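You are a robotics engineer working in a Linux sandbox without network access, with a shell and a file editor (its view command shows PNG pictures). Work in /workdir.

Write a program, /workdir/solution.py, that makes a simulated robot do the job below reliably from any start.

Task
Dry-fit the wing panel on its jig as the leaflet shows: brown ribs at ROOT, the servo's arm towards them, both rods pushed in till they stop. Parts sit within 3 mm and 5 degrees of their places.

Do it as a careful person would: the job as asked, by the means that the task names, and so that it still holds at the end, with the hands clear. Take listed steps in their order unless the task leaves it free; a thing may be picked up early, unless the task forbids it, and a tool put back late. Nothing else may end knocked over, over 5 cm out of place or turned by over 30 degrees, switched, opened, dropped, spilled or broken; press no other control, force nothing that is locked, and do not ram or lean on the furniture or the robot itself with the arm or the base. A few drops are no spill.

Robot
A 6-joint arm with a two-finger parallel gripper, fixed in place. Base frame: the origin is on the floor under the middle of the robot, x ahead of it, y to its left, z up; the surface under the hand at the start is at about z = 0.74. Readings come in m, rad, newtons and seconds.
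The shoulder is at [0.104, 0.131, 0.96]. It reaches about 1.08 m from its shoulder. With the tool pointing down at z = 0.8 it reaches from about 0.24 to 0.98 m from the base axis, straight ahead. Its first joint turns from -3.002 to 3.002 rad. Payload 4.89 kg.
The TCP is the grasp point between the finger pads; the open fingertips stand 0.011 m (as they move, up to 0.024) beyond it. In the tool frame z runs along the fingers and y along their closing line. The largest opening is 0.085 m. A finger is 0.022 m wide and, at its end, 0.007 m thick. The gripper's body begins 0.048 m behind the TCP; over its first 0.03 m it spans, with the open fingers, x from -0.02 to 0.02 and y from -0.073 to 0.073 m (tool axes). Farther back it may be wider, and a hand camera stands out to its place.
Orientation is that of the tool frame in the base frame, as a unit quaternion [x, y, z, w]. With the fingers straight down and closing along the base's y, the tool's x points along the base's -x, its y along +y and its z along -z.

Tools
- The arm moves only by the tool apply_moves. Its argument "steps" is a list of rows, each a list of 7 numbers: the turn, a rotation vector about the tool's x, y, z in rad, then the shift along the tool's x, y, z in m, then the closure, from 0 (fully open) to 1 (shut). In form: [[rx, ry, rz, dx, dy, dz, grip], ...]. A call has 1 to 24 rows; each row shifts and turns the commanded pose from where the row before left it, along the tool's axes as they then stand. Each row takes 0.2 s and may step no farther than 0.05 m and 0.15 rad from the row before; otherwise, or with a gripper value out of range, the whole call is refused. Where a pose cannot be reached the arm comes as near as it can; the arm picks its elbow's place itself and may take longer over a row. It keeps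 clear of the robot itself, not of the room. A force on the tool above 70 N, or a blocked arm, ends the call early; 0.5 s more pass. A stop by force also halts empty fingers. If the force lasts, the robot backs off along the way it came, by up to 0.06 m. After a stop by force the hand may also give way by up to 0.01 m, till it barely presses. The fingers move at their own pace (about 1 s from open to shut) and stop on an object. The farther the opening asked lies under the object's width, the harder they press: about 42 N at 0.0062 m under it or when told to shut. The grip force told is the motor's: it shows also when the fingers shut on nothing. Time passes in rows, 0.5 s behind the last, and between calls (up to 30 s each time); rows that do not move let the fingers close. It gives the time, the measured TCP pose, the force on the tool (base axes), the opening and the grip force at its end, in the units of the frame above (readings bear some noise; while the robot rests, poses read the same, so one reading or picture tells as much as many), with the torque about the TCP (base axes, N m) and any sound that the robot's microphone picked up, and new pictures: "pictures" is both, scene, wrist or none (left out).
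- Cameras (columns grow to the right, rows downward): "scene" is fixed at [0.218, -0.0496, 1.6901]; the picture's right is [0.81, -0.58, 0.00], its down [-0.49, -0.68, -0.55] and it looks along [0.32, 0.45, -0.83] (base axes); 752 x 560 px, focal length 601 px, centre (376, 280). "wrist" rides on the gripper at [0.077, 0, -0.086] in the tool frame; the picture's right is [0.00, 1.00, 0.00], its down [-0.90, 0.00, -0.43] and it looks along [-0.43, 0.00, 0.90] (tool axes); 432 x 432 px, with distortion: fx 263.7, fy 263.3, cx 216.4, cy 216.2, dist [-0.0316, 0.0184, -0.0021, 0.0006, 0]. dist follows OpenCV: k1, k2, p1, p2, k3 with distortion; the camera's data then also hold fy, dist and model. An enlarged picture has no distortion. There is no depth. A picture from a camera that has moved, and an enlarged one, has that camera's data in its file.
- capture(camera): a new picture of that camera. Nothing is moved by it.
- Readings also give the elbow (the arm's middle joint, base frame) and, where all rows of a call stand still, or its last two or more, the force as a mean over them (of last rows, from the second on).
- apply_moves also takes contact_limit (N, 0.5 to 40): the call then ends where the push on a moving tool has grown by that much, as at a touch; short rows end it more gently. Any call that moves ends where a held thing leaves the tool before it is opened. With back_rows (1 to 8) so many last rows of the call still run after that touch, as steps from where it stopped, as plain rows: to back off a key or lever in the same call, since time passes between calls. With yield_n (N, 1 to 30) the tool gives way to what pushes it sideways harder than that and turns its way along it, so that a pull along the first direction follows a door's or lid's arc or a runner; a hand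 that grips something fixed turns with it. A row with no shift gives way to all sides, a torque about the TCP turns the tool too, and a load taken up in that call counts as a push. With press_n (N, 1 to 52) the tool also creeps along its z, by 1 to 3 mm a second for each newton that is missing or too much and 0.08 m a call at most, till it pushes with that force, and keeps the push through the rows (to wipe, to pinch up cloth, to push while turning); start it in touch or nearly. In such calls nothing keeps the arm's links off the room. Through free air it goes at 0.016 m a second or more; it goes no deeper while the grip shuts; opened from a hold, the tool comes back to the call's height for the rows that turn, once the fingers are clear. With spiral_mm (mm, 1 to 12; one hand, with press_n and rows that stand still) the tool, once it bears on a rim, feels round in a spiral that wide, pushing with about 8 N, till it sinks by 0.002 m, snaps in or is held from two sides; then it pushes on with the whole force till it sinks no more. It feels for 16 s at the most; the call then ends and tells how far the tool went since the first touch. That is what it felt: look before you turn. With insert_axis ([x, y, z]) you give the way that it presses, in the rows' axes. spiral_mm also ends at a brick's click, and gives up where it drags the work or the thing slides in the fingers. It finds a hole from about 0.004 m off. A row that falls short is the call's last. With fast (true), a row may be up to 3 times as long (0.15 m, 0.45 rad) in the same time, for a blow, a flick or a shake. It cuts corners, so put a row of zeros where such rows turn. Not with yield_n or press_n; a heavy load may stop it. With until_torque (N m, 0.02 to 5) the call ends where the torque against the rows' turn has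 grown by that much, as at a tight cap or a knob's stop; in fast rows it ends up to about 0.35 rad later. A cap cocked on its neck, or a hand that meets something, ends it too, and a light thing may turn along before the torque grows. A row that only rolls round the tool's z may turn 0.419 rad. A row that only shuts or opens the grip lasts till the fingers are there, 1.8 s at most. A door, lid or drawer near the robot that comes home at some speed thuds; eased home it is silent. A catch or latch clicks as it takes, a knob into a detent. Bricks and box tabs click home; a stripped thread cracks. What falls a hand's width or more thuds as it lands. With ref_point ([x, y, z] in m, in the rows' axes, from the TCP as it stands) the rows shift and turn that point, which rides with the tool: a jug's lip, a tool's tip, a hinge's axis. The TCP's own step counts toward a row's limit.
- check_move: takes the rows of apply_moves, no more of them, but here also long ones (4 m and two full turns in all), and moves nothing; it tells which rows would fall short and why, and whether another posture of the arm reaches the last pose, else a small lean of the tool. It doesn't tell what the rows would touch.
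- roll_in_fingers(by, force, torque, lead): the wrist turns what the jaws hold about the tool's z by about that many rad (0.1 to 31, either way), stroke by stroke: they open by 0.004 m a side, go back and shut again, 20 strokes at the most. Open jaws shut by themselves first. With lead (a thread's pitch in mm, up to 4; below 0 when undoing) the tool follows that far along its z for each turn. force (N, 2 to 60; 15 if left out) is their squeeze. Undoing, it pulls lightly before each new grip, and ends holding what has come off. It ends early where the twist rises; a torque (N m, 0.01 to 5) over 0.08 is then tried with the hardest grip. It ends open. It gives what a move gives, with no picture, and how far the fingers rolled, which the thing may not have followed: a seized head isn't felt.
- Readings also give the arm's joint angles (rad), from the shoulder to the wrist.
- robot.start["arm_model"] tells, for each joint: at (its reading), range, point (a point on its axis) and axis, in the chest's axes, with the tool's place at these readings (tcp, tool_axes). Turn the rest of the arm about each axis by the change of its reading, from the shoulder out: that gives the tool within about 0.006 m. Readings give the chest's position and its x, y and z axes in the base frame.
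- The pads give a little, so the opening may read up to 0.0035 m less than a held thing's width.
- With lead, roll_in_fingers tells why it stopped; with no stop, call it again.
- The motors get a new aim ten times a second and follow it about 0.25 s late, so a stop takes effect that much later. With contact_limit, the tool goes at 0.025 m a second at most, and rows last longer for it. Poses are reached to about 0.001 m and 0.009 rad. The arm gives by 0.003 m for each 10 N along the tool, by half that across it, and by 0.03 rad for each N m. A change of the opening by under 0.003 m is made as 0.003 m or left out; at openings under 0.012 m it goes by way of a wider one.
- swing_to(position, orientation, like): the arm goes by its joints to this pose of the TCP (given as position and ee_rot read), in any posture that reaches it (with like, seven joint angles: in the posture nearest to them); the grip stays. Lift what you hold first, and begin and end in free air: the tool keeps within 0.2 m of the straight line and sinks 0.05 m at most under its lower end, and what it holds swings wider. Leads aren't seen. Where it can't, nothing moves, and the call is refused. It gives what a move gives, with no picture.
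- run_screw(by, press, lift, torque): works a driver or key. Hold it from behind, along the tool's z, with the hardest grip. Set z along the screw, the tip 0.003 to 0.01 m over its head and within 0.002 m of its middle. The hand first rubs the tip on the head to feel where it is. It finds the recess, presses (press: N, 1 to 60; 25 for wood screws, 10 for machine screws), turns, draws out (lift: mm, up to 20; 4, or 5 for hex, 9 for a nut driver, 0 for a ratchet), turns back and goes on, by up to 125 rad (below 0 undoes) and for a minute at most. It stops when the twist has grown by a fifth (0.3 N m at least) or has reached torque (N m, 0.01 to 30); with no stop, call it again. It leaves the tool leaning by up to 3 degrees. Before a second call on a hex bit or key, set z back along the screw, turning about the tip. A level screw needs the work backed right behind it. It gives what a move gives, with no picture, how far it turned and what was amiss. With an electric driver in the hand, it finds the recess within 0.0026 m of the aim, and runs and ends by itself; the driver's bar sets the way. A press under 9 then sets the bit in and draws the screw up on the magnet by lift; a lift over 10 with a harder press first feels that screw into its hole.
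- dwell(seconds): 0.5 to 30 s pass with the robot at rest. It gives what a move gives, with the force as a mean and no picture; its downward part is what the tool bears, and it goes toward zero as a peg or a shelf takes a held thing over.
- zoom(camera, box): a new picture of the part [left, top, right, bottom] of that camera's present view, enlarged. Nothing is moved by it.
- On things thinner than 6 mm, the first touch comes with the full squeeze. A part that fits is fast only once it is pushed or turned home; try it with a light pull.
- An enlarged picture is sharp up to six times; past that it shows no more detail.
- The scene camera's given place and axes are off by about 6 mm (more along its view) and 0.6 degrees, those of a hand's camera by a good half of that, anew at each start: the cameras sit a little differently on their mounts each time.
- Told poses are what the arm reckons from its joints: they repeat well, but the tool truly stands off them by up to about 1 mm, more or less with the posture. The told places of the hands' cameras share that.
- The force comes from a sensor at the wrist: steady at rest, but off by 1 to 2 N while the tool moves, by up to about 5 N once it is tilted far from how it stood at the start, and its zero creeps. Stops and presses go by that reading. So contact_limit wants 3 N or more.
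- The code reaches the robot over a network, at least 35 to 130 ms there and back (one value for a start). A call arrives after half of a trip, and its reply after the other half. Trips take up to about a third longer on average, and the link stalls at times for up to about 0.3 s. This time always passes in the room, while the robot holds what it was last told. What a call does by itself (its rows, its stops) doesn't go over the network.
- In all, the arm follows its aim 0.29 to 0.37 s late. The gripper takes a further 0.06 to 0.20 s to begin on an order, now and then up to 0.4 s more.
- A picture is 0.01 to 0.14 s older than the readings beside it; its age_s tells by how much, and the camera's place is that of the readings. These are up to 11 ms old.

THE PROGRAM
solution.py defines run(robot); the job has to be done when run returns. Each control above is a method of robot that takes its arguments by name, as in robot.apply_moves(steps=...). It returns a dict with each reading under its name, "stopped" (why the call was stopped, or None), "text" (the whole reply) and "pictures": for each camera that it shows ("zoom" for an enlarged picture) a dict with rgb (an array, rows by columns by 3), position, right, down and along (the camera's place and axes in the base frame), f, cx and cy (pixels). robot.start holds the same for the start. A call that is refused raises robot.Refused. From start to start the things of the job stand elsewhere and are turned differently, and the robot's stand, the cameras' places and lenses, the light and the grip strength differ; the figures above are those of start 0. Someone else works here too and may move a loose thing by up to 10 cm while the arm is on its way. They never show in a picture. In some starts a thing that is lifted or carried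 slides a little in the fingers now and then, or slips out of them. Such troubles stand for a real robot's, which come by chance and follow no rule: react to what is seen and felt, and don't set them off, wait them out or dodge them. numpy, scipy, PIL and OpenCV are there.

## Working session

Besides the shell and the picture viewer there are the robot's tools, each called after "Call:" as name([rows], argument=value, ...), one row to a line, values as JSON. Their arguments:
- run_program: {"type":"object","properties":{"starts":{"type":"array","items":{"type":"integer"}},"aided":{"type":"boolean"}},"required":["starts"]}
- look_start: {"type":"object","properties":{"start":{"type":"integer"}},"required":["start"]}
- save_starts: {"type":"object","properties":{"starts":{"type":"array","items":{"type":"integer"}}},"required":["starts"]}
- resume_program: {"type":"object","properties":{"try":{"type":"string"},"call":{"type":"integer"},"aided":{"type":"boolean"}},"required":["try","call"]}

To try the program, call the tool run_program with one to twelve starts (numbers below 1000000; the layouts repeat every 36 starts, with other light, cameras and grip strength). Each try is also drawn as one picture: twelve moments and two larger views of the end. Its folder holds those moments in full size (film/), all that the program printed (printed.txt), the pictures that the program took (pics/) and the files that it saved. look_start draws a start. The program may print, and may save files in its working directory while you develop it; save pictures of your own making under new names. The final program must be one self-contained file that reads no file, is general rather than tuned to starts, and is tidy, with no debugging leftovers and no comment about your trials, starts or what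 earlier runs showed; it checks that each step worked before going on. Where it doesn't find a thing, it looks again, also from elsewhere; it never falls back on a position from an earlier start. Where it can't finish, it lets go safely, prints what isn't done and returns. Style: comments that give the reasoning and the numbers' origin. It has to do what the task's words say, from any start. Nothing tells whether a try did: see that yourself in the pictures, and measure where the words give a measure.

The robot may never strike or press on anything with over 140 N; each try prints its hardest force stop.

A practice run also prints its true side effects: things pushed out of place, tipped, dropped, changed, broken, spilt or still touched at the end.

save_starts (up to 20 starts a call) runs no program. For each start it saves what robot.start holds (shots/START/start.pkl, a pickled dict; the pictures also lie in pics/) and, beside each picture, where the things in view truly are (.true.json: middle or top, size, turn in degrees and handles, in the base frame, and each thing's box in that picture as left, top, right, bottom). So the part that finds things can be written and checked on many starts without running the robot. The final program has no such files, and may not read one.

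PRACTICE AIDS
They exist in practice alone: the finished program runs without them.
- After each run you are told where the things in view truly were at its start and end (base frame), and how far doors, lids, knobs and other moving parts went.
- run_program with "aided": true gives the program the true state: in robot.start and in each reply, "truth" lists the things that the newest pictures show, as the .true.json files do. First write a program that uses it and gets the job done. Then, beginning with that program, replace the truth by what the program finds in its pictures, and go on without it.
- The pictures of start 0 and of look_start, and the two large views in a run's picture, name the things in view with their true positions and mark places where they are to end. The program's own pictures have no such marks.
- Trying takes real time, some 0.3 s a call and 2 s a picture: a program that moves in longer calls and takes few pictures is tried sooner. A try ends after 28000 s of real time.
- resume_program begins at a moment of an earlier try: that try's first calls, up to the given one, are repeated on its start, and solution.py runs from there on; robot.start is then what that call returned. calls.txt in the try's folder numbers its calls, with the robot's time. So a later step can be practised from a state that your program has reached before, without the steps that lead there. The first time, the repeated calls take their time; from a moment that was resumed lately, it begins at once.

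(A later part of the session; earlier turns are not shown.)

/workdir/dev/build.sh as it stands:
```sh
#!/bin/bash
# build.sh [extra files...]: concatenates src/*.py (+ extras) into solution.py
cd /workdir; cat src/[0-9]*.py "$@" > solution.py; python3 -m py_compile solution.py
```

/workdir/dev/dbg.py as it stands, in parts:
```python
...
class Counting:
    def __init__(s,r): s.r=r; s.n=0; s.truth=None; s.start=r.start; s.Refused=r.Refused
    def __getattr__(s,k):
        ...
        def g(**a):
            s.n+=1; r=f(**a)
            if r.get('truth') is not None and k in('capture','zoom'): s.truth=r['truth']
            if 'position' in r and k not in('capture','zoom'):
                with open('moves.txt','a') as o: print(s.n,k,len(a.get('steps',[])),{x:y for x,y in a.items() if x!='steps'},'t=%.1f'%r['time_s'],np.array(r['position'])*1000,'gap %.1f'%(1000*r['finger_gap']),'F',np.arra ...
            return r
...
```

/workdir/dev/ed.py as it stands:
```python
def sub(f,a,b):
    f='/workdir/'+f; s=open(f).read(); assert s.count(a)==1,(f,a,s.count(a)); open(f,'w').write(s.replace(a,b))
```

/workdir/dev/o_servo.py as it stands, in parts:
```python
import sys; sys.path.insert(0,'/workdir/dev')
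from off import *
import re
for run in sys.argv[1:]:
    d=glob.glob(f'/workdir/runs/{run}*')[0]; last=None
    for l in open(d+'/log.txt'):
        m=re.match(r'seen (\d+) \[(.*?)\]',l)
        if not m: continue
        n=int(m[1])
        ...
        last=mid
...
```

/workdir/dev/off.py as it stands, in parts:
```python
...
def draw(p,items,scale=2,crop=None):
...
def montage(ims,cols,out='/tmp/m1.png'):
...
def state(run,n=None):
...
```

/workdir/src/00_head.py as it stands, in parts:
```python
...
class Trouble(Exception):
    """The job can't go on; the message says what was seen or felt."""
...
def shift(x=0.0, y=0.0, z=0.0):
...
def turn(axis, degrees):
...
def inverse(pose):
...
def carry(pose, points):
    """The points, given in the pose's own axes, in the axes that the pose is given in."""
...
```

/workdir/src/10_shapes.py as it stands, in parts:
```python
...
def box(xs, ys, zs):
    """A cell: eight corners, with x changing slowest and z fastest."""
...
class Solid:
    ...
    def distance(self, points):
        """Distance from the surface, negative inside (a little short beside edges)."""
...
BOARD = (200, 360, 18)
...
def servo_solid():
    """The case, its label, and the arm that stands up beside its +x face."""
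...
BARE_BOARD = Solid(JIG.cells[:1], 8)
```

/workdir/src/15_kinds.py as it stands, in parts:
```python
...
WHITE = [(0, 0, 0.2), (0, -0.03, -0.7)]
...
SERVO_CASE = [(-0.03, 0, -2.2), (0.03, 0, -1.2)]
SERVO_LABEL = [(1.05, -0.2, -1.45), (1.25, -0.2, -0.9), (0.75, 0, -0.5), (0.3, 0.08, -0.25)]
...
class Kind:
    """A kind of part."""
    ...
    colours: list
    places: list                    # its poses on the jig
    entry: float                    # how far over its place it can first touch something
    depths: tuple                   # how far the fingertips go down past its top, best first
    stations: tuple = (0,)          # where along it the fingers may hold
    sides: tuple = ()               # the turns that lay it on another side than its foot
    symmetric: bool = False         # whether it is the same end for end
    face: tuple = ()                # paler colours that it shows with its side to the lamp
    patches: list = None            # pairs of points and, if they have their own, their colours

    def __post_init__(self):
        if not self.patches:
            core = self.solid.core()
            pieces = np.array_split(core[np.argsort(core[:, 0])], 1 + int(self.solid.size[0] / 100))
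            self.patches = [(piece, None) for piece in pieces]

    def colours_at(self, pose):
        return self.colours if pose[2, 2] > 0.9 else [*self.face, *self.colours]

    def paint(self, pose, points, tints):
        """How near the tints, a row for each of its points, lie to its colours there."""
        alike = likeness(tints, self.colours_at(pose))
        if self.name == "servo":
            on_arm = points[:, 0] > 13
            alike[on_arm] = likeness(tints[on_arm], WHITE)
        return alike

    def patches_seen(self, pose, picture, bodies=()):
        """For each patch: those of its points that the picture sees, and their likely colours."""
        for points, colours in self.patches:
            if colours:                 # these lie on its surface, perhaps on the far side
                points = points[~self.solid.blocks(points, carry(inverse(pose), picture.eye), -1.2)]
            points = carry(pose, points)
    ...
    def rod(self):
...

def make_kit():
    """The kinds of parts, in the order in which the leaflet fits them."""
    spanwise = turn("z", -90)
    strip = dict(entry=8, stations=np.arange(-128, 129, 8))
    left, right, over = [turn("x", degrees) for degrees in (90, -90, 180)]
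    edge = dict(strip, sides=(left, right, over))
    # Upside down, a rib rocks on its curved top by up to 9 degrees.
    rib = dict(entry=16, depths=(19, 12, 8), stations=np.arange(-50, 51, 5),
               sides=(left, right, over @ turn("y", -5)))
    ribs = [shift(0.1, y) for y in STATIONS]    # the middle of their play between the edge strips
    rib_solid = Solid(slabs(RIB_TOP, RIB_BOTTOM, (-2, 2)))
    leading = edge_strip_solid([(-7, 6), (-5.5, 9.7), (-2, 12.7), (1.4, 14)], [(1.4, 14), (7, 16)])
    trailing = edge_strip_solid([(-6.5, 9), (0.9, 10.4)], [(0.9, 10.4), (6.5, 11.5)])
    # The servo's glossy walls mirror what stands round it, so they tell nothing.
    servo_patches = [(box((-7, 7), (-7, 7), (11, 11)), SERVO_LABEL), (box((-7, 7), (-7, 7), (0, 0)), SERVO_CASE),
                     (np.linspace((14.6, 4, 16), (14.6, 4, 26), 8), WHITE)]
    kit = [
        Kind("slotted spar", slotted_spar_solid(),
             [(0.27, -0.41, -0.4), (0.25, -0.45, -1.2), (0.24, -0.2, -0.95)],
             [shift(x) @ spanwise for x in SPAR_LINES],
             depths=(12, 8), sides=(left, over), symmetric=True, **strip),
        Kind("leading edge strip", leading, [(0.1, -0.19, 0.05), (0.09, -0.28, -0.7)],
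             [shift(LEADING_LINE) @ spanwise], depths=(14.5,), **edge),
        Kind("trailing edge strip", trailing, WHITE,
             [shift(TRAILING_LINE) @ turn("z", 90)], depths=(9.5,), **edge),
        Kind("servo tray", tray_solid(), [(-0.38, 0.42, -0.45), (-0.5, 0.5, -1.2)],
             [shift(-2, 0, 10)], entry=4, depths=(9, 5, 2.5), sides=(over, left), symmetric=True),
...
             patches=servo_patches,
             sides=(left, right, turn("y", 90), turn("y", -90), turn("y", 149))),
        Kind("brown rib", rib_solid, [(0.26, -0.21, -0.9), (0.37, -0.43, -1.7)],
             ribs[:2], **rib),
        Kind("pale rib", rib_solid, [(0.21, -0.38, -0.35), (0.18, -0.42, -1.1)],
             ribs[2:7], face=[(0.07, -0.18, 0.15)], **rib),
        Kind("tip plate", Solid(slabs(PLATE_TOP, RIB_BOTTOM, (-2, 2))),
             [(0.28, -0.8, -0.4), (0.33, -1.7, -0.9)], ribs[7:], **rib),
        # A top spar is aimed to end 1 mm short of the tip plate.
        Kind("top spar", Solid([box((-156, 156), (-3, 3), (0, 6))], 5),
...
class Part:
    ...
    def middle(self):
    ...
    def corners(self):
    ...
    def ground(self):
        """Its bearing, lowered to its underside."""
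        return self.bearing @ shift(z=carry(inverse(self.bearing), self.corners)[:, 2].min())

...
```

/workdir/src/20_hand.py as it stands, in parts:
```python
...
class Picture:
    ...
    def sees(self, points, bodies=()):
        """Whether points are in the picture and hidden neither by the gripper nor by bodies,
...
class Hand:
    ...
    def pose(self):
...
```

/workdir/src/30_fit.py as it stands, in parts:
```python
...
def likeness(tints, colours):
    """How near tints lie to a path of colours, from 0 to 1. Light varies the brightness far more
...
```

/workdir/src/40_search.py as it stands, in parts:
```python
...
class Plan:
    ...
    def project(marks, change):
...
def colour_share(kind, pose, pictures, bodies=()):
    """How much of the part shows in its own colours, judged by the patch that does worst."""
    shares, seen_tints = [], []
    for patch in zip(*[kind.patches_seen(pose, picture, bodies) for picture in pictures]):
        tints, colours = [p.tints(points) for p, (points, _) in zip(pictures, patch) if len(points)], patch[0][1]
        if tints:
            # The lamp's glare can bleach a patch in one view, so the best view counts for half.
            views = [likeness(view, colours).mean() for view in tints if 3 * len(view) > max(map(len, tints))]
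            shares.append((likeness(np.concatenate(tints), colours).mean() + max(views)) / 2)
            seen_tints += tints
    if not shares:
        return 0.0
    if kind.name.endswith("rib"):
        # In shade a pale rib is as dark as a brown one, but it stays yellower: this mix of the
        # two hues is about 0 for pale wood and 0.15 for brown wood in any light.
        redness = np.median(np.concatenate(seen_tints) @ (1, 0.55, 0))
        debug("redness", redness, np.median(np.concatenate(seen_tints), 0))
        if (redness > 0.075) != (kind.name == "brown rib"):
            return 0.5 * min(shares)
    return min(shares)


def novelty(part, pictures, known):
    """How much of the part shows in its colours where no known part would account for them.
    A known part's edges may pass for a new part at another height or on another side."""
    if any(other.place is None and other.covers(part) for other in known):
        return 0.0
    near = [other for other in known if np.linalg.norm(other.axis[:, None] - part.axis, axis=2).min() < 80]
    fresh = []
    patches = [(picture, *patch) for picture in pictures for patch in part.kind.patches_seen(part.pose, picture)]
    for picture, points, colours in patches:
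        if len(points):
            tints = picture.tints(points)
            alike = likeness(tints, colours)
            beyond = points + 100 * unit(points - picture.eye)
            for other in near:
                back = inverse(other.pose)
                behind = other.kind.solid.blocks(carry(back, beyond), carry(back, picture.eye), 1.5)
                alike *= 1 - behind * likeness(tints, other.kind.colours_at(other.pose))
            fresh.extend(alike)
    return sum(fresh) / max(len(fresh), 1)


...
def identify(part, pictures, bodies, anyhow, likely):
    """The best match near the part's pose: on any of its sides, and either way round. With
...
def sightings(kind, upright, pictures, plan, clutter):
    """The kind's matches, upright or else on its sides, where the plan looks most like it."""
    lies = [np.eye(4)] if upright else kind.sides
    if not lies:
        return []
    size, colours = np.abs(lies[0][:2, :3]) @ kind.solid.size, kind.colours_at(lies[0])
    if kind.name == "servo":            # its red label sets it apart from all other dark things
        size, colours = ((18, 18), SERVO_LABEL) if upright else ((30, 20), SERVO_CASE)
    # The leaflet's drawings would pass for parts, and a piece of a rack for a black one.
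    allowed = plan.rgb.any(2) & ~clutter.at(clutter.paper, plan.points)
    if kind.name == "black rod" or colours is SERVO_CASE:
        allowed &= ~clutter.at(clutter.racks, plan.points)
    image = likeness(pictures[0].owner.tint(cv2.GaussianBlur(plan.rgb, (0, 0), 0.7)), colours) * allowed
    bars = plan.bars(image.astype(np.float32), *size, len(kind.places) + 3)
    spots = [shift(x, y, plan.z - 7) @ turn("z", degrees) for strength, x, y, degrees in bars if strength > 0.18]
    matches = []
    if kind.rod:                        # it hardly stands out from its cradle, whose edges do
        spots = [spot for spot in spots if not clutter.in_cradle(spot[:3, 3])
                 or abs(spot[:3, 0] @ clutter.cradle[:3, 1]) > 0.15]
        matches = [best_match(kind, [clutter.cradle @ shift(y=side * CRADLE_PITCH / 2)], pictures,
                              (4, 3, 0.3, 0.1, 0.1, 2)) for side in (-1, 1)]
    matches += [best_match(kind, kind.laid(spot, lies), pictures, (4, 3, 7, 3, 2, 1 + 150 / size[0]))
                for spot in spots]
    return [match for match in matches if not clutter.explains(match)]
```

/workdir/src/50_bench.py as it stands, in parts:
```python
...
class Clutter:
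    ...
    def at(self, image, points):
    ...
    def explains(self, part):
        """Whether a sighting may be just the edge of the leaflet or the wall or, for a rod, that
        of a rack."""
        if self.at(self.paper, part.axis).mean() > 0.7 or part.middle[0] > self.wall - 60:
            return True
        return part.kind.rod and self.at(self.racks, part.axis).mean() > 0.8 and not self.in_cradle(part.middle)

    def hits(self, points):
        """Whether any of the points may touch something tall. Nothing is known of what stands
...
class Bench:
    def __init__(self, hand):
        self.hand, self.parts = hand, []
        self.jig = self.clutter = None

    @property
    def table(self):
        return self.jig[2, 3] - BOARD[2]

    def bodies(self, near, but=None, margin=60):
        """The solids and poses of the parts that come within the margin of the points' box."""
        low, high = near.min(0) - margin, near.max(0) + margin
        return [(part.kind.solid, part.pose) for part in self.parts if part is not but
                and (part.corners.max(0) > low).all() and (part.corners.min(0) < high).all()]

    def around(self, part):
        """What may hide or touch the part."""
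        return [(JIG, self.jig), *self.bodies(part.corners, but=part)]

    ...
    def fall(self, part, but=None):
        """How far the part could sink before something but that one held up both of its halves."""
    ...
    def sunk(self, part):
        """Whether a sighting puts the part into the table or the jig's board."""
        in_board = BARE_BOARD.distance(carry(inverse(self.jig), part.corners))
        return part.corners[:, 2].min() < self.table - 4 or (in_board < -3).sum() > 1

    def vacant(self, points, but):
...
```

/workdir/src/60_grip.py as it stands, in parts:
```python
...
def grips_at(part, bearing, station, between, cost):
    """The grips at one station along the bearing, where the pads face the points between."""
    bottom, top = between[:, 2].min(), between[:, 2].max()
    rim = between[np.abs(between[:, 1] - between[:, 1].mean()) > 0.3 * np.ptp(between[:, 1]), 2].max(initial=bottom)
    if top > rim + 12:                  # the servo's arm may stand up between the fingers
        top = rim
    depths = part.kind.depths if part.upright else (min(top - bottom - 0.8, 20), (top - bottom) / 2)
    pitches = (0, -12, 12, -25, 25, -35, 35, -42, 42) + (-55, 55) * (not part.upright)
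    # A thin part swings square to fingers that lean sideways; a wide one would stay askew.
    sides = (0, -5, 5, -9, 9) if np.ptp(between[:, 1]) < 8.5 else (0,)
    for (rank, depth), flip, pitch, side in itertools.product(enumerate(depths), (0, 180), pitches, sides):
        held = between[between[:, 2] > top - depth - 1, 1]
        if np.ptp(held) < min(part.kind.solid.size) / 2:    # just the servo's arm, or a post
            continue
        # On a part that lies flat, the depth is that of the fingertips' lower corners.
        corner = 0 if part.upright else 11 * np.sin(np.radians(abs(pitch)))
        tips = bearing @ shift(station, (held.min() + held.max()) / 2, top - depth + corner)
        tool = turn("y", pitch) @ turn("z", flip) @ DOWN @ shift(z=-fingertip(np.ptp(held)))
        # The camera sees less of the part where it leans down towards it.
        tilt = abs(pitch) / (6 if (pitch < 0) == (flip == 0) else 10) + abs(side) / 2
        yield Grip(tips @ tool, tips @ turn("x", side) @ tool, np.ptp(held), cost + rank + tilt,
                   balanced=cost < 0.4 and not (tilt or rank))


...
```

Call:
resume_program(try="046_start51", call=429, aided=true)

```text
start 51: the program ran to its end; ended at 2150 s after 836 calls; force stops 0; side effects: none; picture: runs/053_start51/film.png
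truly, at the start (base frame, m): tip plate middle [0.569, 0.671, 0.766], turned -90.0 degrees; pale rib middle [0.569, 0.816, 0.762], turned -90.0 degrees; pale rib middle [0.569, 0.787, 0.762], turned -90.0 degrees; pale rib middle [0.569, 0.729, 0.762], turned -90.0 degrees; pale rib middle [0.569, 0.7, 0.762], turned -90.0 degrees; pale rib middle [0.569, 0.613, 0.762], turned -90.0 degrees; root rib middle [0.569, 0.758, 0.762], turned -90.0 degrees; root rib middle [0.569, 0.642, 0.762], turned -90.0 degrees; slotted spar middle [0.644, 0.148, 0.759], turned 0.0 degrees; slotted spar middle [0.644, 0.117, 0.759], turned 0.0 degrees; leading edge strip middle [0.644, 0.086, 0.76], turned 0.0 degrees; trailing edge strip middle [0.644, 0.055, 0.758], turned 0.0 degrees; top spar middle [0.644, 0.024, 0.755], turned 0.0 degrees; top spar middle [0.729, -0.041, 0.752], turned -163.0 degrees; wing joiner rod middle [0.717, 0.275, 0.764], turned -90.0 degrees; locating rod middle [0.751, 0.275, 0.763], turned -90.0 degrees
truly, at the end (base frame, m): tip plate middle [0.569, 0.671, 0.766], turned -90.0 degrees; pale rib middle [0.569, 0.816, 0.762], turned -90.0 degrees; pale rib middle [0.569, 0.787, 0.762], turned -90.0 degrees; pale rib middle [0.569, 0.729, 0.762], turned -90.0 degrees; pale rib middle [0.569, 0.7, 0.762], turned -90.0 degrees; pale rib middle [0.569, 0.613, 0.762], turned -90.0 degrees; root rib middle [0.569, 0.758, 0.762], turned -90.0 degrees; root rib middle [0.569, 0.642, 0.762], turned -90.0 degrees; slotted spar middle [0.543, 0.38, 0.765], turned 90.0 degrees; slotted spar middle [0.603, 0.38, 0.765], turned 90.0 degrees; leading edge strip middle [0.498, 0.38, 0.766], turned -90.0 degrees; trailing edge strip middle [0.652, 0.38,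 0.764], turned -90.0 degrees; top spar middle [0.644, 0.024, 0.755], turned 0.0 degrees; top spar middle [0.729, -0.041, 0.752], turned -163.0 degrees; wing joiner rod middle [0.717, 0.275, 0.764], turned -90.0 degrees; locating rod middle [0.751, 0.275, 0.763], turned -90.0 degrees
Trying again: the fingers met something on their way down to the servo tray.
Trying again: the fingers shut on nothing at the servo tray.
Stopped: the servo tray could not be fitted. Not fitted: servo tray.
```

```bash
cd /workdir && for r in 052 053; do grep -v "^redness\|^   jig\|^hover\|^truth\|^match" runs/${r}_*/log.txt | cut -c1-250 | head -50; done
```

```text
resumed 0.10 /workdir/runs/046_start52/s545.pkl 546
===== resumed
===== brown rib 546
refused [355.21 281.74 751.53] 0.68 0.94597375 0.52
try [355.03 281.82 752.51] 0.58 0.8416654 0.84
novelty 0.9533292
refused [355.21 281.82 752.16] 0.68 0.9555588 0.51
try [357.82 281.63 761.  ] 0.46 0.85576814 0.85
novelty 0.95426816
refused [355.1  281.7  751.66] 0.68 0.9541168 0.50
try [364.52 280.08 781.22] 0.39 0.8527894 0.81
novelty 0.39550745
refused [358.03 228.59 781.03] 0.15 0.13536234 0.05
try [365.83 281.86 788.58] 0.26 0.8272596 0.81
novelty 0.53675824
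novelty 0.61962295
novelty 0.95166594
refused [355.24 281.74 751.6 ] 0.69 0.9512728 0.53
try [354.53 281.46 751.33] 0.63 0.44349366 0.44
novelty 0.93444055
refused [355.27 281.74 751.67] 0.67 0.94333935 0.50
try [358.28 281.22 757.14] 0.46 0.4392416 0.44
novelty 0.9499421
refused [355.11 281.68 751.59] 0.68 0.9542197 0.50
try [370.64 284.12 775.51] 0.31 0.38684863 0.39
novelty 0.18251522
refused [370.63 240.39 788.45] 0.09 0.10678315 0.02
try [355.41 281.68 752.79] 0.57 0.86689377 0.87
novelty 0.95107585
refused [355.22 281.77 751.74] 0.70 0.9486701 0.52
try [359.29 282.17 761.84] 0.47 0.8698578 0.87
novelty 0.9437945
refused [355.15 281.68 751.88] 0.69 0.9516113 0.53
try [367.88 282.12 781.87] 0.39 0.42362905 0.42
novelty 0.18854146
refused [369.14 234.12 804.14] 0.13 0.057801425 0.02
AUDIT servo [0.06 0.23 1.39]
===== servo 681
seen 685 [-2.1 -2.  25.5] h-89 tilt 1 0.35 0.89511096 mis 1.1 TRUE slotted  [-29.04   1.59 -18.36] yaw -90.0 tilt 0
plan [572.04 278.41 799.08   0.     0.     0.57] 3.11 39.63 27.63
grip None 27.20 27.63 37.20 [0.7 0.6 0.9] [0.41 0.21 0.94]
STOP stopped in row 8: the force on the tool changed by as much as was asked; the commanded pose now lies on the row's line, as far along as the tool got
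MISHAP the arm was stopped on its way
STOP stopped in row 7: the force on the tool changed by as much as was asked; the commanded pose now lies on the row's line, as far along as the tool got
refused [353.64 283.95 751.87] 0.20 0.43485832 0.17
try [353.94 282.59 777.78] 0.36 0.7561996 0.76
novelty 0.9367197
novelty 0.23497184
refused [353.95 280.85 755.1 ] 0.35 0.35191745 0.32
try [349.77 284.9  765.29] 0.27 0.790887 0.71
resumed 0.20 /workdir/runs/046_start51/s428.pkl 429
===== resumed
===== servo tray 429
seen 433 [173.7  41.9  -7.9] h0 tilt 0 0.42 0.9850817 mis 175.7 TRUE trailing [-96.63 -41.37  14.18] yaw -90.0 tilt 0
plan [748.63 421.37 762.78   0.     0.     0.41] 0.25 43.03 31.03
MISHAP the fingers met something on their way down to the servo tray
seen 444 [173.6  41.8  -7.4] h0 tilt 0 0.43 0.9826238 mis 175.6 TRUE trailing [-96.57 -41.27  13.65] yaw -90.0 tilt 0
plan [748.57 421.27 763.32   0.     0.     0.4 ] 4.25 43.03 31.03
MISHAP the fingers met something on their way down to the servo tray
seen 455 [173.6  41.9  -7.3] h0 tilt 0 0.39 0.9816458 mis 175.6 TRUE trailing [-96.56 -41.37  13.62] yaw -90.0 tilt 0
plan [748.56 421.37 774.79   0.     0.    89.93] 7.39 48.63 36.63
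grip None 0.00 36.63 25.00 [0. 0. 0.] [-0.34 -0.17 -0.43]
MISHAP the fingers shut on nothing at the servo tray
seen 520 [173.4  41.9  -7.6] h0 tilt 0 0.43 0.98420346 mis 175.4 TRUE trailing [-96.33 -41.33  13.84] yaw -90.0 tilt 0
plan [748.33 421.33 763.13   0.     0.     0.4 ] 8.25 43.03 31.03
MISHAP the fingers met something on their way down to the servo tray
seen 531 [173.6  41.7  -7.3] h0 tilt 0 0.41 0.9807812 mis 175.6 TRUE trailing [-96.53 -41.18  13.58] yaw -90.0 tilt 0
plan [748.53 421.18 774.84   0.     0.    89.97] 11.39 48.63 36.63
grip None 0.00 36.63 35.60 [-0.5  0.   0.1] [ 0.31 -0.16  0.12]
MISHAP the fingers shut on nothing at the servo tray
seen 545 [173.5  41.8  -7.7] h0 tilt 0 0.43 0.9826931 mis 175.5 TRUE trailing [-96.49 -41.29  13.99] yaw -90.0 tilt 0
plan [748.49 421.29 774.43   0.     0.    89.9 ] 15.39 48.63 36.63
grip None 0.00 36.63 35.90 [-0.9 -0.3 -0.2] [ 0.87 -0.69 -0.09]
MISHAP the fingers shut on nothing at the servo tray
seen 610 [173.5  41.8  -7.4] h0 tilt 0 0.44 0.98451614 mis 175.5 TRUE trailing [-96.48 -41.28  13.71] yaw -90.0 tilt 0
drag [ 0.01 45.    0.  ] 6.27
touch 0.42 [-0.6  0.4  1. ]
pressed stopped in row 10: the force on the tool changed by as much as was asked; the commanded pose now lies on the row's line, as far along as the tool got [-0.5 -1.1 -0.1] [ 0.6 11.8  0. ]
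refused [753.28 431.77 745.13] 0.12 0.7677246 0.18
try [749.22 422.25 745.33] 0.59 0.9820794 0.98
novelty 0.9744222
seen 636 [173.9  43.9  -7.6] h0 tilt 0 0.40 0.9838713 mis 175.9 TRUE trailing [-96.83 -43.32  13.92] yaw -90.0 tilt 0
plan [748.83 423.32 763.05   0.     0.     0.14] 0.25 43.03 31.03
MISHAP the fingers met something on their way down to the servo tray
seen 647 [173.9  43.8  -7.5] h0 tilt 0 0.42 0.98390186 mis 175.9 TRUE trailing [-96.87 -43.24  13.74] yaw -90.0 tilt 0
plan [748.87 423.24 763.23   0.     0.     0.16] 4.25 43.03 31.03
MISHAP the fingers met something on their way down to the servo tray
seen 658 [173.7  43.9  -7.7] h0 tilt 0 0.41 0.9820295 mis 175.7 TRUE trailing [-96.72 -43.36  13.94] yaw -90.0 tilt 0
plan [748.72 423.36 774.48   0.     0.    89.71] 7.39 48.63 36.63
grip None 0.00 36.63 25.40 [-0.5 -0.2  0. ] [ 0.31 -0.23 -0.85]
MISHAP the fingers shut on nothing at the servo tray
seen 723 [174.1  43.8  -7.6] h0 tilt 0 0.40 0.9825386 mis 176.1 TRUE trailing [-97.03 -43.22  13.88] yaw -90.0 tilt 0
plan [749.03 423.22 763.08   0.     0.     0.12] 8.25 43.03 31.03
MISHAP the fingers met something on their way down to the servo tray
seen 734 [173.9  43.8  -7.8] h0 tilt 0 0.42 0.98397154 mis 175.9 TRUE trailing [-96.85 -43.28  14.11] yaw -90.0 tilt 0
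plan [748.85 423.28 774.31   0.     0.    89.65] 11.39 48.63 36.63
grip None 0.00 36.63 35.50 [-0.9 -0.3 -0.6] [ 0.28 -0.15 -0.18]
MISHAP the fingers shut on nothing at the servo tray
seen 748 [174.1  43.8  -7.1] h0 tilt 0 0.36 0.9857229 mis 176.1 TRUE trailing [-97.1  -43.24  13.4 ] yaw -90.0 tilt 0
plan [749.1  423.24 775.01   0.     0.    89.69] 15.39 48.63 36.63
```

```bash
cd /workdir && python3 - <<'EOF'
import sys; sys.path.insert(0,'dev')
from ed import sub
sub('dev/dbg.py','''            s.n+=1; r=f(**a)
''','''            s.n+=1; s.used+=1
            if s.used==s.limit: raise Trouble('call limit')
            r=f(**a)
''')
sub('dev/dbg.py','s.r=r; s.n=0;',"s.r=r; s.n=s.used=0; s.limit=200 if r.start['time_s']>0 else 1700;")
EOF
dev/build.sh dev/dbg.py; python3 - <<'EOF'
import sys; sys.path.insert(0,'/workdir/dev')
from off import *
j=state('051_start52',310)
T=np.array([406.5,280.1,752])
out=[]
for c in sorted(j.files):
    if 315<c<400:
        p=j.pic(c); px=p.project(T[None])[0]
        if (px>60).all() and (px<370).all(): out.append((c,p.focal[0]/np.linalg.norm(p.eye-T)))
print(out)
best=sorted(out,key=lambda o:-o[1])[:3]
montage([draw(j.pic(c),[],1) for c,_ in best],3)
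EOF
grep -n -B1 -A8 "try .406.76" runs/051_start52/log.txt | cut -c1-900
```

```text
[(325, np.float64(1.1990273409497276)), (328, np.float64(1.2270327425255099)), (331, np.float64(1.2145636521244827)), (354, np.float64(6.041446902446322)), (356, np.float64(5.6969164446345415)), (369, np.float64(1.0926215237006283))]
66-refused [529.07 155.45 759.48] 0.10 0.97717 0.09
67:try [406.76 280.25 751.46] 0.38 0.14836626 0.15
68-match servo 0.28/0.10/4
69-match servo 0.31/0.11/5 0.07/0.28/0 0.10/0.10/0 0.08/0.01/0 0.11/0.02/0 0.17/0.02/0 0.07/0.15/0 0.07/0.05/0 0.10/0.02/0 0.09/0.01/0 0.11/0.03/0 0.16/0.02/0 0.11/0.19/0 0.10/0.05/0 0.08/0.08/0 0.07/0.02/0 0.30/0.11/5 0.08/0.02/0 0.20/0.01/0 0.08/0.10/0 0.04/0.02/0 0.19/0.37/3 0.09/0.02/0 0.12/0.65/0 0.12/0.63/0 0.07/0.12/0 0.06/0.15/0 0.05/0.01/0 0.12/0.20/0 0.07/0.03/0 0.06/0.15/0 0.07/0.01/0 0.10/0.12/0 0.06/0.03/0 0.06/0.06/0 0.06/0.01/0 0.11/0.03/0 0.10/0.04/0 0.07/0.01/0 0.10/0.04/0 0.17/0.02/0 0.05/0.01/0 0.07/0.14/0 0.06/0.09/0 0.09/0.02/0 0.08/0.02/0 0.05/0.14/0 0.04/0.03/0 0.08/0.02/0 0.06/0.02/0 0.10/0.18/0 0.06/0.05/0 0.08/0.02/0 0.08/0.02/0 0.17/0.01/0 0.15/0.14/0 0.08/0.01/0 0.06/0.36/0 0.09/0.22/0 0.05/0.01/0 0.07/0.02/0 0.03/0.03/0 0.02/0.13/0 0.06/0.01/0 0.06/0.02/0
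70-match servo 0.30/0.11/5
71-novelty 0.6275752
72-refused [406.23 280.08 752.36] 0.30 0.108526185 0.30
73-match servo 0.10/0.31/0 0.11/0.47/0 0.08/0.31/0 0.11/0.21/0
74-match servo 0.07/0.33/0 0.11/0.33/0 0.08/0.36/0 0.09/0.12/0
75-match servo 0.08/0.28/0 0.10/0.24/0 0.11/0.22/0 0.10/0.50/0
```

View /tmp/m1.png

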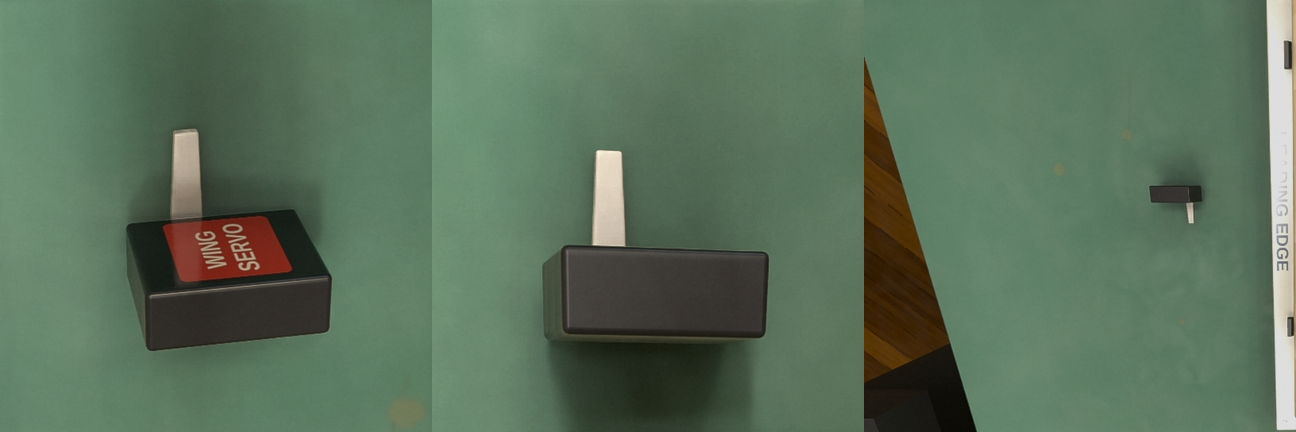

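```bash
cd /workdir && cat > /tmp/e7.py <<'EOF'
import sys,re; sys.path.insert(0,'dev')
from ed import sub
K='src/15_kinds.py'; Q='src/40_search.py'; B='src/50_bench.py'; G='src/60_grip.py'
s=open(K).read()
a=s.index('    patches: list = None '); b=s.index('    @property\n    def rod(self):')
s=s[:a]+'''
    def __post_init__(self):
        core = self.solid.core()
        self.pieces = np.array_split(core[np.argsort(core[:, 0])], 1 + int(self.solid.size[0] / 100))

    def colours_at(self, pose):
        return self.colours if pose[2, 2] > 0.9 else [*self.face, *self.colours]

    def patches(self, pose):
        """Pairs of points and of the colours that they have to show at that pose."""
        return [(carry(pose, piece), self.colours_at(pose)) for piece in self.pieces]

    def paint(self, pose, points, tints):
        """How near the tints, a row for each of its points, lie to its colours there."""
        return likeness(tints, self.colours_at(pose))

    @property
    def white(self):
        """Whether it has white on it, which hardly shows against the jig."""
        return self.colours is WHITE

'''+s[b:]
a=s.index("    # The servo's glossy walls mirror"); b=s.index('    kit = [')
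s=s[:a]+s[b:]
open(K,'w').write(s)
sub(K,'''def make_kit():''','''class Servo(Kind):
    """A black case with a red label on its top, and a white arm."""

    white = True

    def patches(self, pose):
        """Its glossy walls mirror what stands round it, so only the face that is up tells."""
        axis = np.abs(pose[2, :3]).argmax()
        face = box((-7, 7), (-7, 7), (3, 8))
        face[:, axis] = self.solid.cells[0][-1 if pose[2, axis] > 0 else 0, axis]
        return [(carry(pose, face), SERVO_LABEL if face[:, 2].min() > 10 else SERVO_CASE),
                (carry(pose, np.linspace((14.6, 4, 16), (14.6, 4, 26), 8)), WHITE)]

    def paint(self, pose, points, tints):
        return np.where(points[:, :1] > 13, likeness(tints, WHITE), likeness(tints, self.colours))


def make_kit():''')
sub(K,'''        Kind("servo", servo_solid(), SERVO_CASE + SERVO_LABEL,
             [shift(-2, 0, 13) @ spanwise], entry=5.5, depths=(4.6, 21), stations=(-12, -7, 0, 7, 12),
             patches=servo_patches,
             sides=(left, right, turn("y", 90), turn("y", -90), turn("y", 149))),''',
'''        Servo("servo", servo_solid(), SERVO_CASE + SERVO_LABEL, [shift(-2, 0, 13) @ spanwise],
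              entry=5.5, depths=(4.6, 21), stations=(-12, -7, 0, 7, 12),
              sides=(left, right, turn("y", 85), turn("y", -90), turn("y", 149))),''')
sub(K,'''    @property
    def bearing(self):''','''    @property
    def vertices(self):
        return carry(self.pose, self.kind.solid.corners)

    @property
    def bearing(self):''')
sub(K,'carry(inverse(self.bearing), self.corners)[:, 2].min())','carry(inverse(self.bearing), self.vertices)[:, 2].min())')
sub(Q,'''    for patch in zip(*[kind.patches_seen(pose, picture, bodies) for picture in pictures]):
        tints, colours = [p.tints(points) for p, (points, _) in zip(pictures, patch) if len(points)], patch[0][1]
''','''    for points, colours in kind.patches(pose):
        tints = [p.tints(points)[seen] for p in pictures if (seen := p.sees(points, bodies)).any()]
''')
sub(Q,'''    patches = [(picture, *patch) for picture in pictures for patch in part.kind.patches_seen(part.pose, picture)]
    for picture, points, colours in patches:
''','''    for picture, (points, colours) in itertools.product(pictures, part.kind.patches(part.pose)):
        points = points[picture.sees(points)]
''')
sub(Q,'''        size, colours = ((18, 18), SERVO_LABEL) if upright else ((30, 20), SERVO_CASE)
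    # The leaflet's drawings would pass for parts, and a piece of a rack for a black one.
    allowed = plan.rgb.any(2) & ~clutter.at(clutter.paper, plan.points)
    if kind.name == "black rod" or colours is SERVO_CASE:
''','''        size, colours = ((18, 18), SERVO_LABEL) if upright else ((28, 16), SERVO_CASE)
    # The leaflet's drawings would pass for parts, and a piece of a rack for a black one.
    allowed = plan.rgb.any(2) & ~clutter.at(clutter.paper, plan.points)
    if kind.name == "black rod" or colours is SERVO_CASE:
''')
sub(B,'''        """Whether a sighting may be just the edge of the leaflet or the wall or, for a rod, that
        of a rack."""
        if self.at(self.paper, part.axis).mean() > 0.7 or part.middle[0] > self.wall - 60:
            return True
''','''        """Whether a sighting may be just the edge of the leaflet or the wall or, for a rod, that
        of a rack. With its label hidden, the servo looks like any dark thing that stood there."""
        if self.at(self.paper, part.axis).mean() > 0.7 or part.middle[0] > self.wall - 60:
            return True
        if part.kind.name == "servo" and part.pose[2, 2] < 0.7:
            return self.at(self.racks | (self.things > 0), part.corners).mean() > 0.4
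''')
sub(B,'''        in_board = BARE_BOARD.distance(carry(inverse(self.jig), part.corners))
        return part.corners[:, 2].min() < self.table - 4 or (in_board < -3).sum() > 1
''','''        points = carry(inverse(self.jig), part.vertices)
        over_board = (np.abs(points[:, :2]) < np.divide(BOARD[:2], 2) - 3).all(1)
        return points[:, 2].min() < -BOARD[2] - 4 or (points[over_board, 2] < -3).sum() > 1
''')
sub(G,'''    if top > rim + 12:                  # the servo's arm may stand up between the fingers''','''    if top > rim + 5:                   # an arm or a post may stand up between the fingers''')
EOF
python3 /tmp/e7.py && dev/build.sh dev/dbg.py && python3 dev/o_servo.py 047_start49 046_start52 && python3 - <<'EOF'
import sys; sys.path.insert(0,'/workdir/dev')
from off import *
j=state('051_start52',310); b=j.bench
sv=[p for p in b.parts if p.kind.name=='servo'][0]; b.parts.remove(sv); K=sv.kind
pics=j.pics(316,332); print([p.file[-12:] for p in pics])
area=box((-300,0),(-150,150),(0,0))
for h in (8,26):
  plan=b.plan(pics,area,h)
  for up in (True,False):
    for m in sightings(K,up,pics,plan,b.clutter): 
        print(h,up,m.middle,'tilt %d'%np.degrees(np.arccos(m.pose[2,2])),'%.2f %.2f'%(m.edges,m.colour))
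        if np.linalg.norm(m.middle-(406,280,752))<10: c=m
close=[j.pic(354),j.pic(356)]
a=identify(c,close,b.around(c),True,lambda g: not b.sunk(g) and b.fall(g,c)<3)
print(a.middle,np.degrees(np.arccos(a.pose[2,2])),a.edges,a.colour,a.ends,b.sunk(a),b.fall(a),b.clutter.explains(a),novelty(a,close,b.parts))
montage([draw(p,[(K.solid,a.pose,(255,255,0))],1) for p in close],2)
EOF
```

```text
047_start49 727 [ 0.3 40.8 12.7] yaw -66 tilt 3 e0.23 c0.80 n0.20 twin e0.22 c0.83 2.9s flat win [ 0.21 -0.12  0.88] yaw -66.0 tilt 0
047_start49 742 [-10.3  39.9  12. ] yaw -66 tilt 1 e0.22 c0.75 n0.22 twin e0.19 c0.72 2.9s flat win [ 0.39 -0.31  1.22] yaw -66.0 tilt 0
047_start49 921 [-10.9  60.   12. ] yaw -66 tilt 1 e0.23 c0.67 n0.21 twin e0.20 c0.66 2.8s flat win [-0.05 -0.42  1.15] yaw -66.0 tilt 0
047_start49 998 [-10.7  60.1  12.4] yaw -66 tilt 0 e0.19 c0.75 n0.17 twin e0.18 c0.67 5.5s flat win [-1.38 -2.81  0.42] yaw -66.0 tilt 0
047_start49 1032 [-165.    15.3   -5.6] yaw -1 tilt 2 e0.36 c0.96 n0.37 twin e0.31 c0.02 2.4s flat win [ 0.02 -0.74  0.74] yaw -2.0 tilt 0
047_start49 1059 [-2.1 -1.5 25.6] yaw -90 tilt 1 e0.31 c0.78 n0.29 twin e0.26 c0.49 0.2s flat win [ 0.15 -0.97  0.54] yaw -90.0 tilt 0
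046_start52 241 [168.9 144.3  -5.1] yaw -73 tilt 0 e0.38 c0.96 n0.37 twin e0.30 c0.01 2.4s 
046_start52 284 [181.7 227.   -6.1] yaw -71 tilt 1 e0.32 c0.98 n0.35 twin e0.27 c0.01 2.4s 
046_start52 302 [-164.3    0.1   -6.1] yaw -89 tilt 1 e0.34 c0.99 n0.30 twin e0.27 c0.01 2.5s 
046_start52 331 [-2.1 -1.9 25.4] yaw -89 tilt 1 e0.34 c0.90 n0.31 twin e0.29 c0.65 3.2s 
['369_zoom.png', '370_zoom.png', '372_zoom.png', '373_zoom.png', '375_zoom.png', '376_zoom.png']
8 True [517.74 411.   744.18] tilt 0 0.14 0.33
8 True [530.24 403.51 756.04] tilt 0 0.08 0.37
8 True [527.65 154.7  752.42] tilt 0 0.13 0.40
8 True [518.18 425.16 752.98] tilt 0 0.10 0.38
8 False [405.76 279.73 752.13] tilt 87 0.39 0.78
8 False [391.27 296.65 755.3 ] tilt 90 0.07 0.01
8 False [419.15 284.37 754.38] tilt 89 0.10 0.40
8 False [552.61 184.71 757.01] tilt 89 0.22 0.38
26 True [528.22 416.88 777.74] tilt 1 0.18 0.39
26 True [527.82 155.37 773.  ] tilt 2 0.15 0.45
26 True [527.81 400.93 775.55] tilt 0 0.09 0.26
26 False [410.81 280.87 773.89] tilt 85 0.23 0.64
26 False [415.83 288.52 784.86] tilt 149 0.09 0.35
26 False [549.71 188.19 774.78] tilt 88 0.27 0.25
26 False [385.03 285.71 773.3 ] tilt 87 0.06 0.01
[406.23 280.08 752.36] 88.99706137472556 0.30206824657352904 0.93249905 0.30077042516750097 False 8 False 0.9029675
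```

```bash
cd /workdir; ls; wc -l src/*.py dev/*.py; cat dev/build.sh; cat dev/dbg.py
```

```text
__pycache__
dev
pics
runs
shots
solution.py
src
start0
    83 src/00_head.py
   197 src/10_shapes.py
   218 src/15_kinds.py
   206 src/20_hand.py
   195 src/30_fit.py
   210 src/40_search.py
   409 src/50_bench.py
   134 src/60_grip.py
   592 src/70_job.py
    15 dev/ba0.py
    85 dev/ba1.py
    79 dev/dbg.py
    20 dev/drop.py
     2 dev/ed.py
    10 dev/flip.py
    60 dev/lib0.py
    30 dev/meas.py
    27 dev/meas2.py
    25 dev/mk_bench.py
    10 dev/mont.py
    30 dev/o_bench.py
    23 dev/o_col.py
    19 dev/o_face.py
    13 dev/o_fall.py
    10 dev/o_flat.py
     6 dev/o_grip.py
     6 dev/o_jig.py
    12 dev/o_ov.py
    19 dev/o_rod.py
    14 dev/o_search.py
    19 dev/o_servo.py
    16 dev/o_slide.py
     9 dev/o_te.py
    48 dev/off.py
     8 dev/pp.py
    13 dev/reach.py
    17 dev/ribs.py
    28 dev/sum.py
     5 dev/t_base.py
    13 dev/t_look.py
    21 dev/t_noise.py
    11 dev/t_reach.py
    10 dev/t_roll.py
     6 dev/t_scene.py
    23 dev/t_survey.py
  3006 total
#!/bin/bash
# build.sh [extra files...]: concatenates src/*.py (+ extras) into solution.py
cd /workdir; cat src/[0-9]*.py "$@" > solution.py; python3 -m py_compile solution.py
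import pickle,time,os,gzip
np.set_printoptions(precision=2,suppress=True,linewidth=200)
def debug(*a):
    with open('log.txt','a') as f: print(*[('%.2f'%x if isinstance(x,float) else x) for x in a],file=f)
class Counting:
    def __init__(s,r): s.r=r; s.n=s.used=0; s.limit=200 if r.start['time_s']>0 else 1700; s.truth=None; s.start=r.start; s.Refused=r.Refused
    def __getattr__(s,k):
        f=getattr(s.r,k)
        def g(**a):
            s.n+=1; s.used+=1
            if s.used==s.limit: raise Trouble('call limit')
            r=f(**a)
            if r.get('truth') is not None and k in('capture','zoom'): s.truth=r['truth']
            if 'position' in r and k not in('capture','zoom'):
                with open('moves.txt','a') as o: print(s.n,k,len(a.get('steps',[])),{x:y for x,y in a.items() if x!='steps'},'t=%.1f'%r['time_s'],np.array(r['position'])*1000,'gap %.1f'%(1000*r['finger_gap']),'F',np.array(r['force']),'T',np.array(r['wrist_torque']),r['stopped'] or '',*[l for l in r['text'].split('\n') if 'sound' in l.lower()],file=o)
            return r
        return g
def seen_truth(hand,part):
    T=hand.robot.truth
    if not T: return ''
    T=T['things'] if isinstance(T,dict) else T
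    T=[t for t in T if 'centre' in t]
    if not T: return ''
    t=min(T,key=lambda t:np.linalg.norm(np.array(t['centre'])*1000-part.middle))
    return 'TRUE %s %s yaw %s tilt %s'%(t['name'][:8],np.array(t['centre'])*1000-part.middle,t.get('yaw'),t.get('tilt'))
def dump(bench,name):
    h=bench.hand; r=h.robot; h.robot=None; rd=h.reading; h.reading={k:v for k,v in rd.items() if k!='pictures'}
    pickle.dump(dict(jig=bench.jig,mount=h.mount_error,white=h.white,tt=h.table_tint,aim=h.aim,closure=h.closure,
        clutter=dict(bench.clutter.__dict__,heights=bench.clutter.heights.astype(np.int16)),
        parts=[(p.kind.name,p.pose,p.edges,p.colour,p.place,p.let_in) for p in bench.parts]),gzip.open(name,'wb',1))
    h.robot=r; h.reading=rd
def debug_plan(plan,c):
    cv2.imwrite('plan.png',np.hstack([np.clip(plan.rgb[...,::-1],0,255),np.dstack([np.clip(c.heights+40*c.racks,0,255),np.clip(c.heights,0,255),np.clip(c.heights+60*~c.bare,0,255)])]).astype(np.uint8))
def debug_truth(hand,*parts):
    T=hand.robot.truth
    if not T: return
    T=T['things'] if isinstance(T,dict) else T
    T=[t for t in T if 'centre' in t]
    if not T: return
    t=min(T,key=lambda t:np.linalg.norm(np.array(t['centre'])*1000-parts[0].middle))
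    debug('truth',hand.robot.n,t['name'],*[(np.array(t['centre'])*1000-p.middle)@parts[0].pose[:3,:3] for p in parts],t.get('yaw'),t.get('tilt'))
def debug_held(hand,kind,pose):
    T=hand.robot.truth
    if not T: return
    T=T['things'] if isinstance(T,dict) else T
    T=[t for t in T if 'centre' in t]
    t=min(T,key=lambda t:np.linalg.norm(np.array(t['centre'])*1000-carry(pose,kind.solid.middle)))
    with open('held.pk','ab') as f: pickle.dump((hand.robot.n,kind.name,pose,t),f)

def debug_dump(bench): dump(bench,'s%d.pkl'%bench.hand.robot.n)

def restore(job,name):
    d=pickle.load((gzip.open if open(name,'rb').read(1)==b'\x1f' else open)(name,'rb')); b=job.bench; h=job.hand; K=job.K={k.name:k for k,_ in job.steps}
    b.jig=d['jig']; h.mount_error=d['mount']; h.white=d['white']; h.table_tint=d['tt']; h.aim=d['aim']; h.closure=d['closure']
    b.clutter=Clutter.__new__(Clutter); b.clutter.__dict__=d['clutter']; b.clutter.__dict__.setdefault('wall',b.jig[0,3]+410)
    def place(k,p): return None if p is None else min(k.places,key=lambda q:np.linalg.norm((q-p)[:3,3]))
    b.parts=[Part(K[a[0]],*a[1:4],0.5,place(K[a[0]],a[4]),a[5] if len(a)>5 else a[4] is not None) for a in d['parts']]
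def debug_resume(job):
    import glob,re,shutil
    robot=job.hand.robot; t=robot.start['time_s']
    if not t>0: return False
    best=None
    for d in sorted(glob.glob('/workdir/runs/*'))[::-1]:
        if not os.path.exists(d+'/moves.txt') or not os.path.exists(d+'/calls.txt'): continue
        for l in open(d+'/moves.txt'):
            m=re.search(r't=(\S+) \[(.*?)\]',l)
            if abs(float(m[1])-t)<3:
                e=abs(float(m[1])-t)+np.abs(np.array(m[2].split(),float)-job.hand.pose[:3,3]).max()
                fs=[f for f in glob.glob(d+'/s*.pkl') if int(f.split('/s')[-1][:-4])<=int(l.split()[0])]
                if fs and (best is None or e<best[0]): best=(e,d,int(l.split()[0]),max(fs,key=lambda f:int(f.split('/s')[-1][:-4])))
    e,d,robot.n,name=best; restore(job,name); debug('resumed',e,name,robot.n)
    n=int(name.split('/s')[-1][:-4]); job.hand.aim=job.hand.pose; job.hand.closure=float(np.clip(1-job.hand.gap/85.2,0,1))
    m=re.search(r'seen %d \[(.*?)\]'%n,open(d+'/log.txt').read()); mid=carry(job.bench.jig,np.array(m[1].split(),float))
    job.last=min(job.bench.parts,key=lambda p:np.linalg.norm(p.middle-mid))
    if job.hand.gap<1.5:
        job.last.edges=0; job.in_doubt=True; job.last.pose=shift(*job.hand.pose[:3,3]-(0,0,45))@turn('z',heading(job.hand.pose)+180)@shift(*-job.last.kind.solid.middle)
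    count=int(open('/workdir/dev/resume.txt').read().split()[0])
    if count: job.steps=job.steps[:len(job.steps)-len(job.left_to_do())+count]
    debug('=====','resumed'); return True
```

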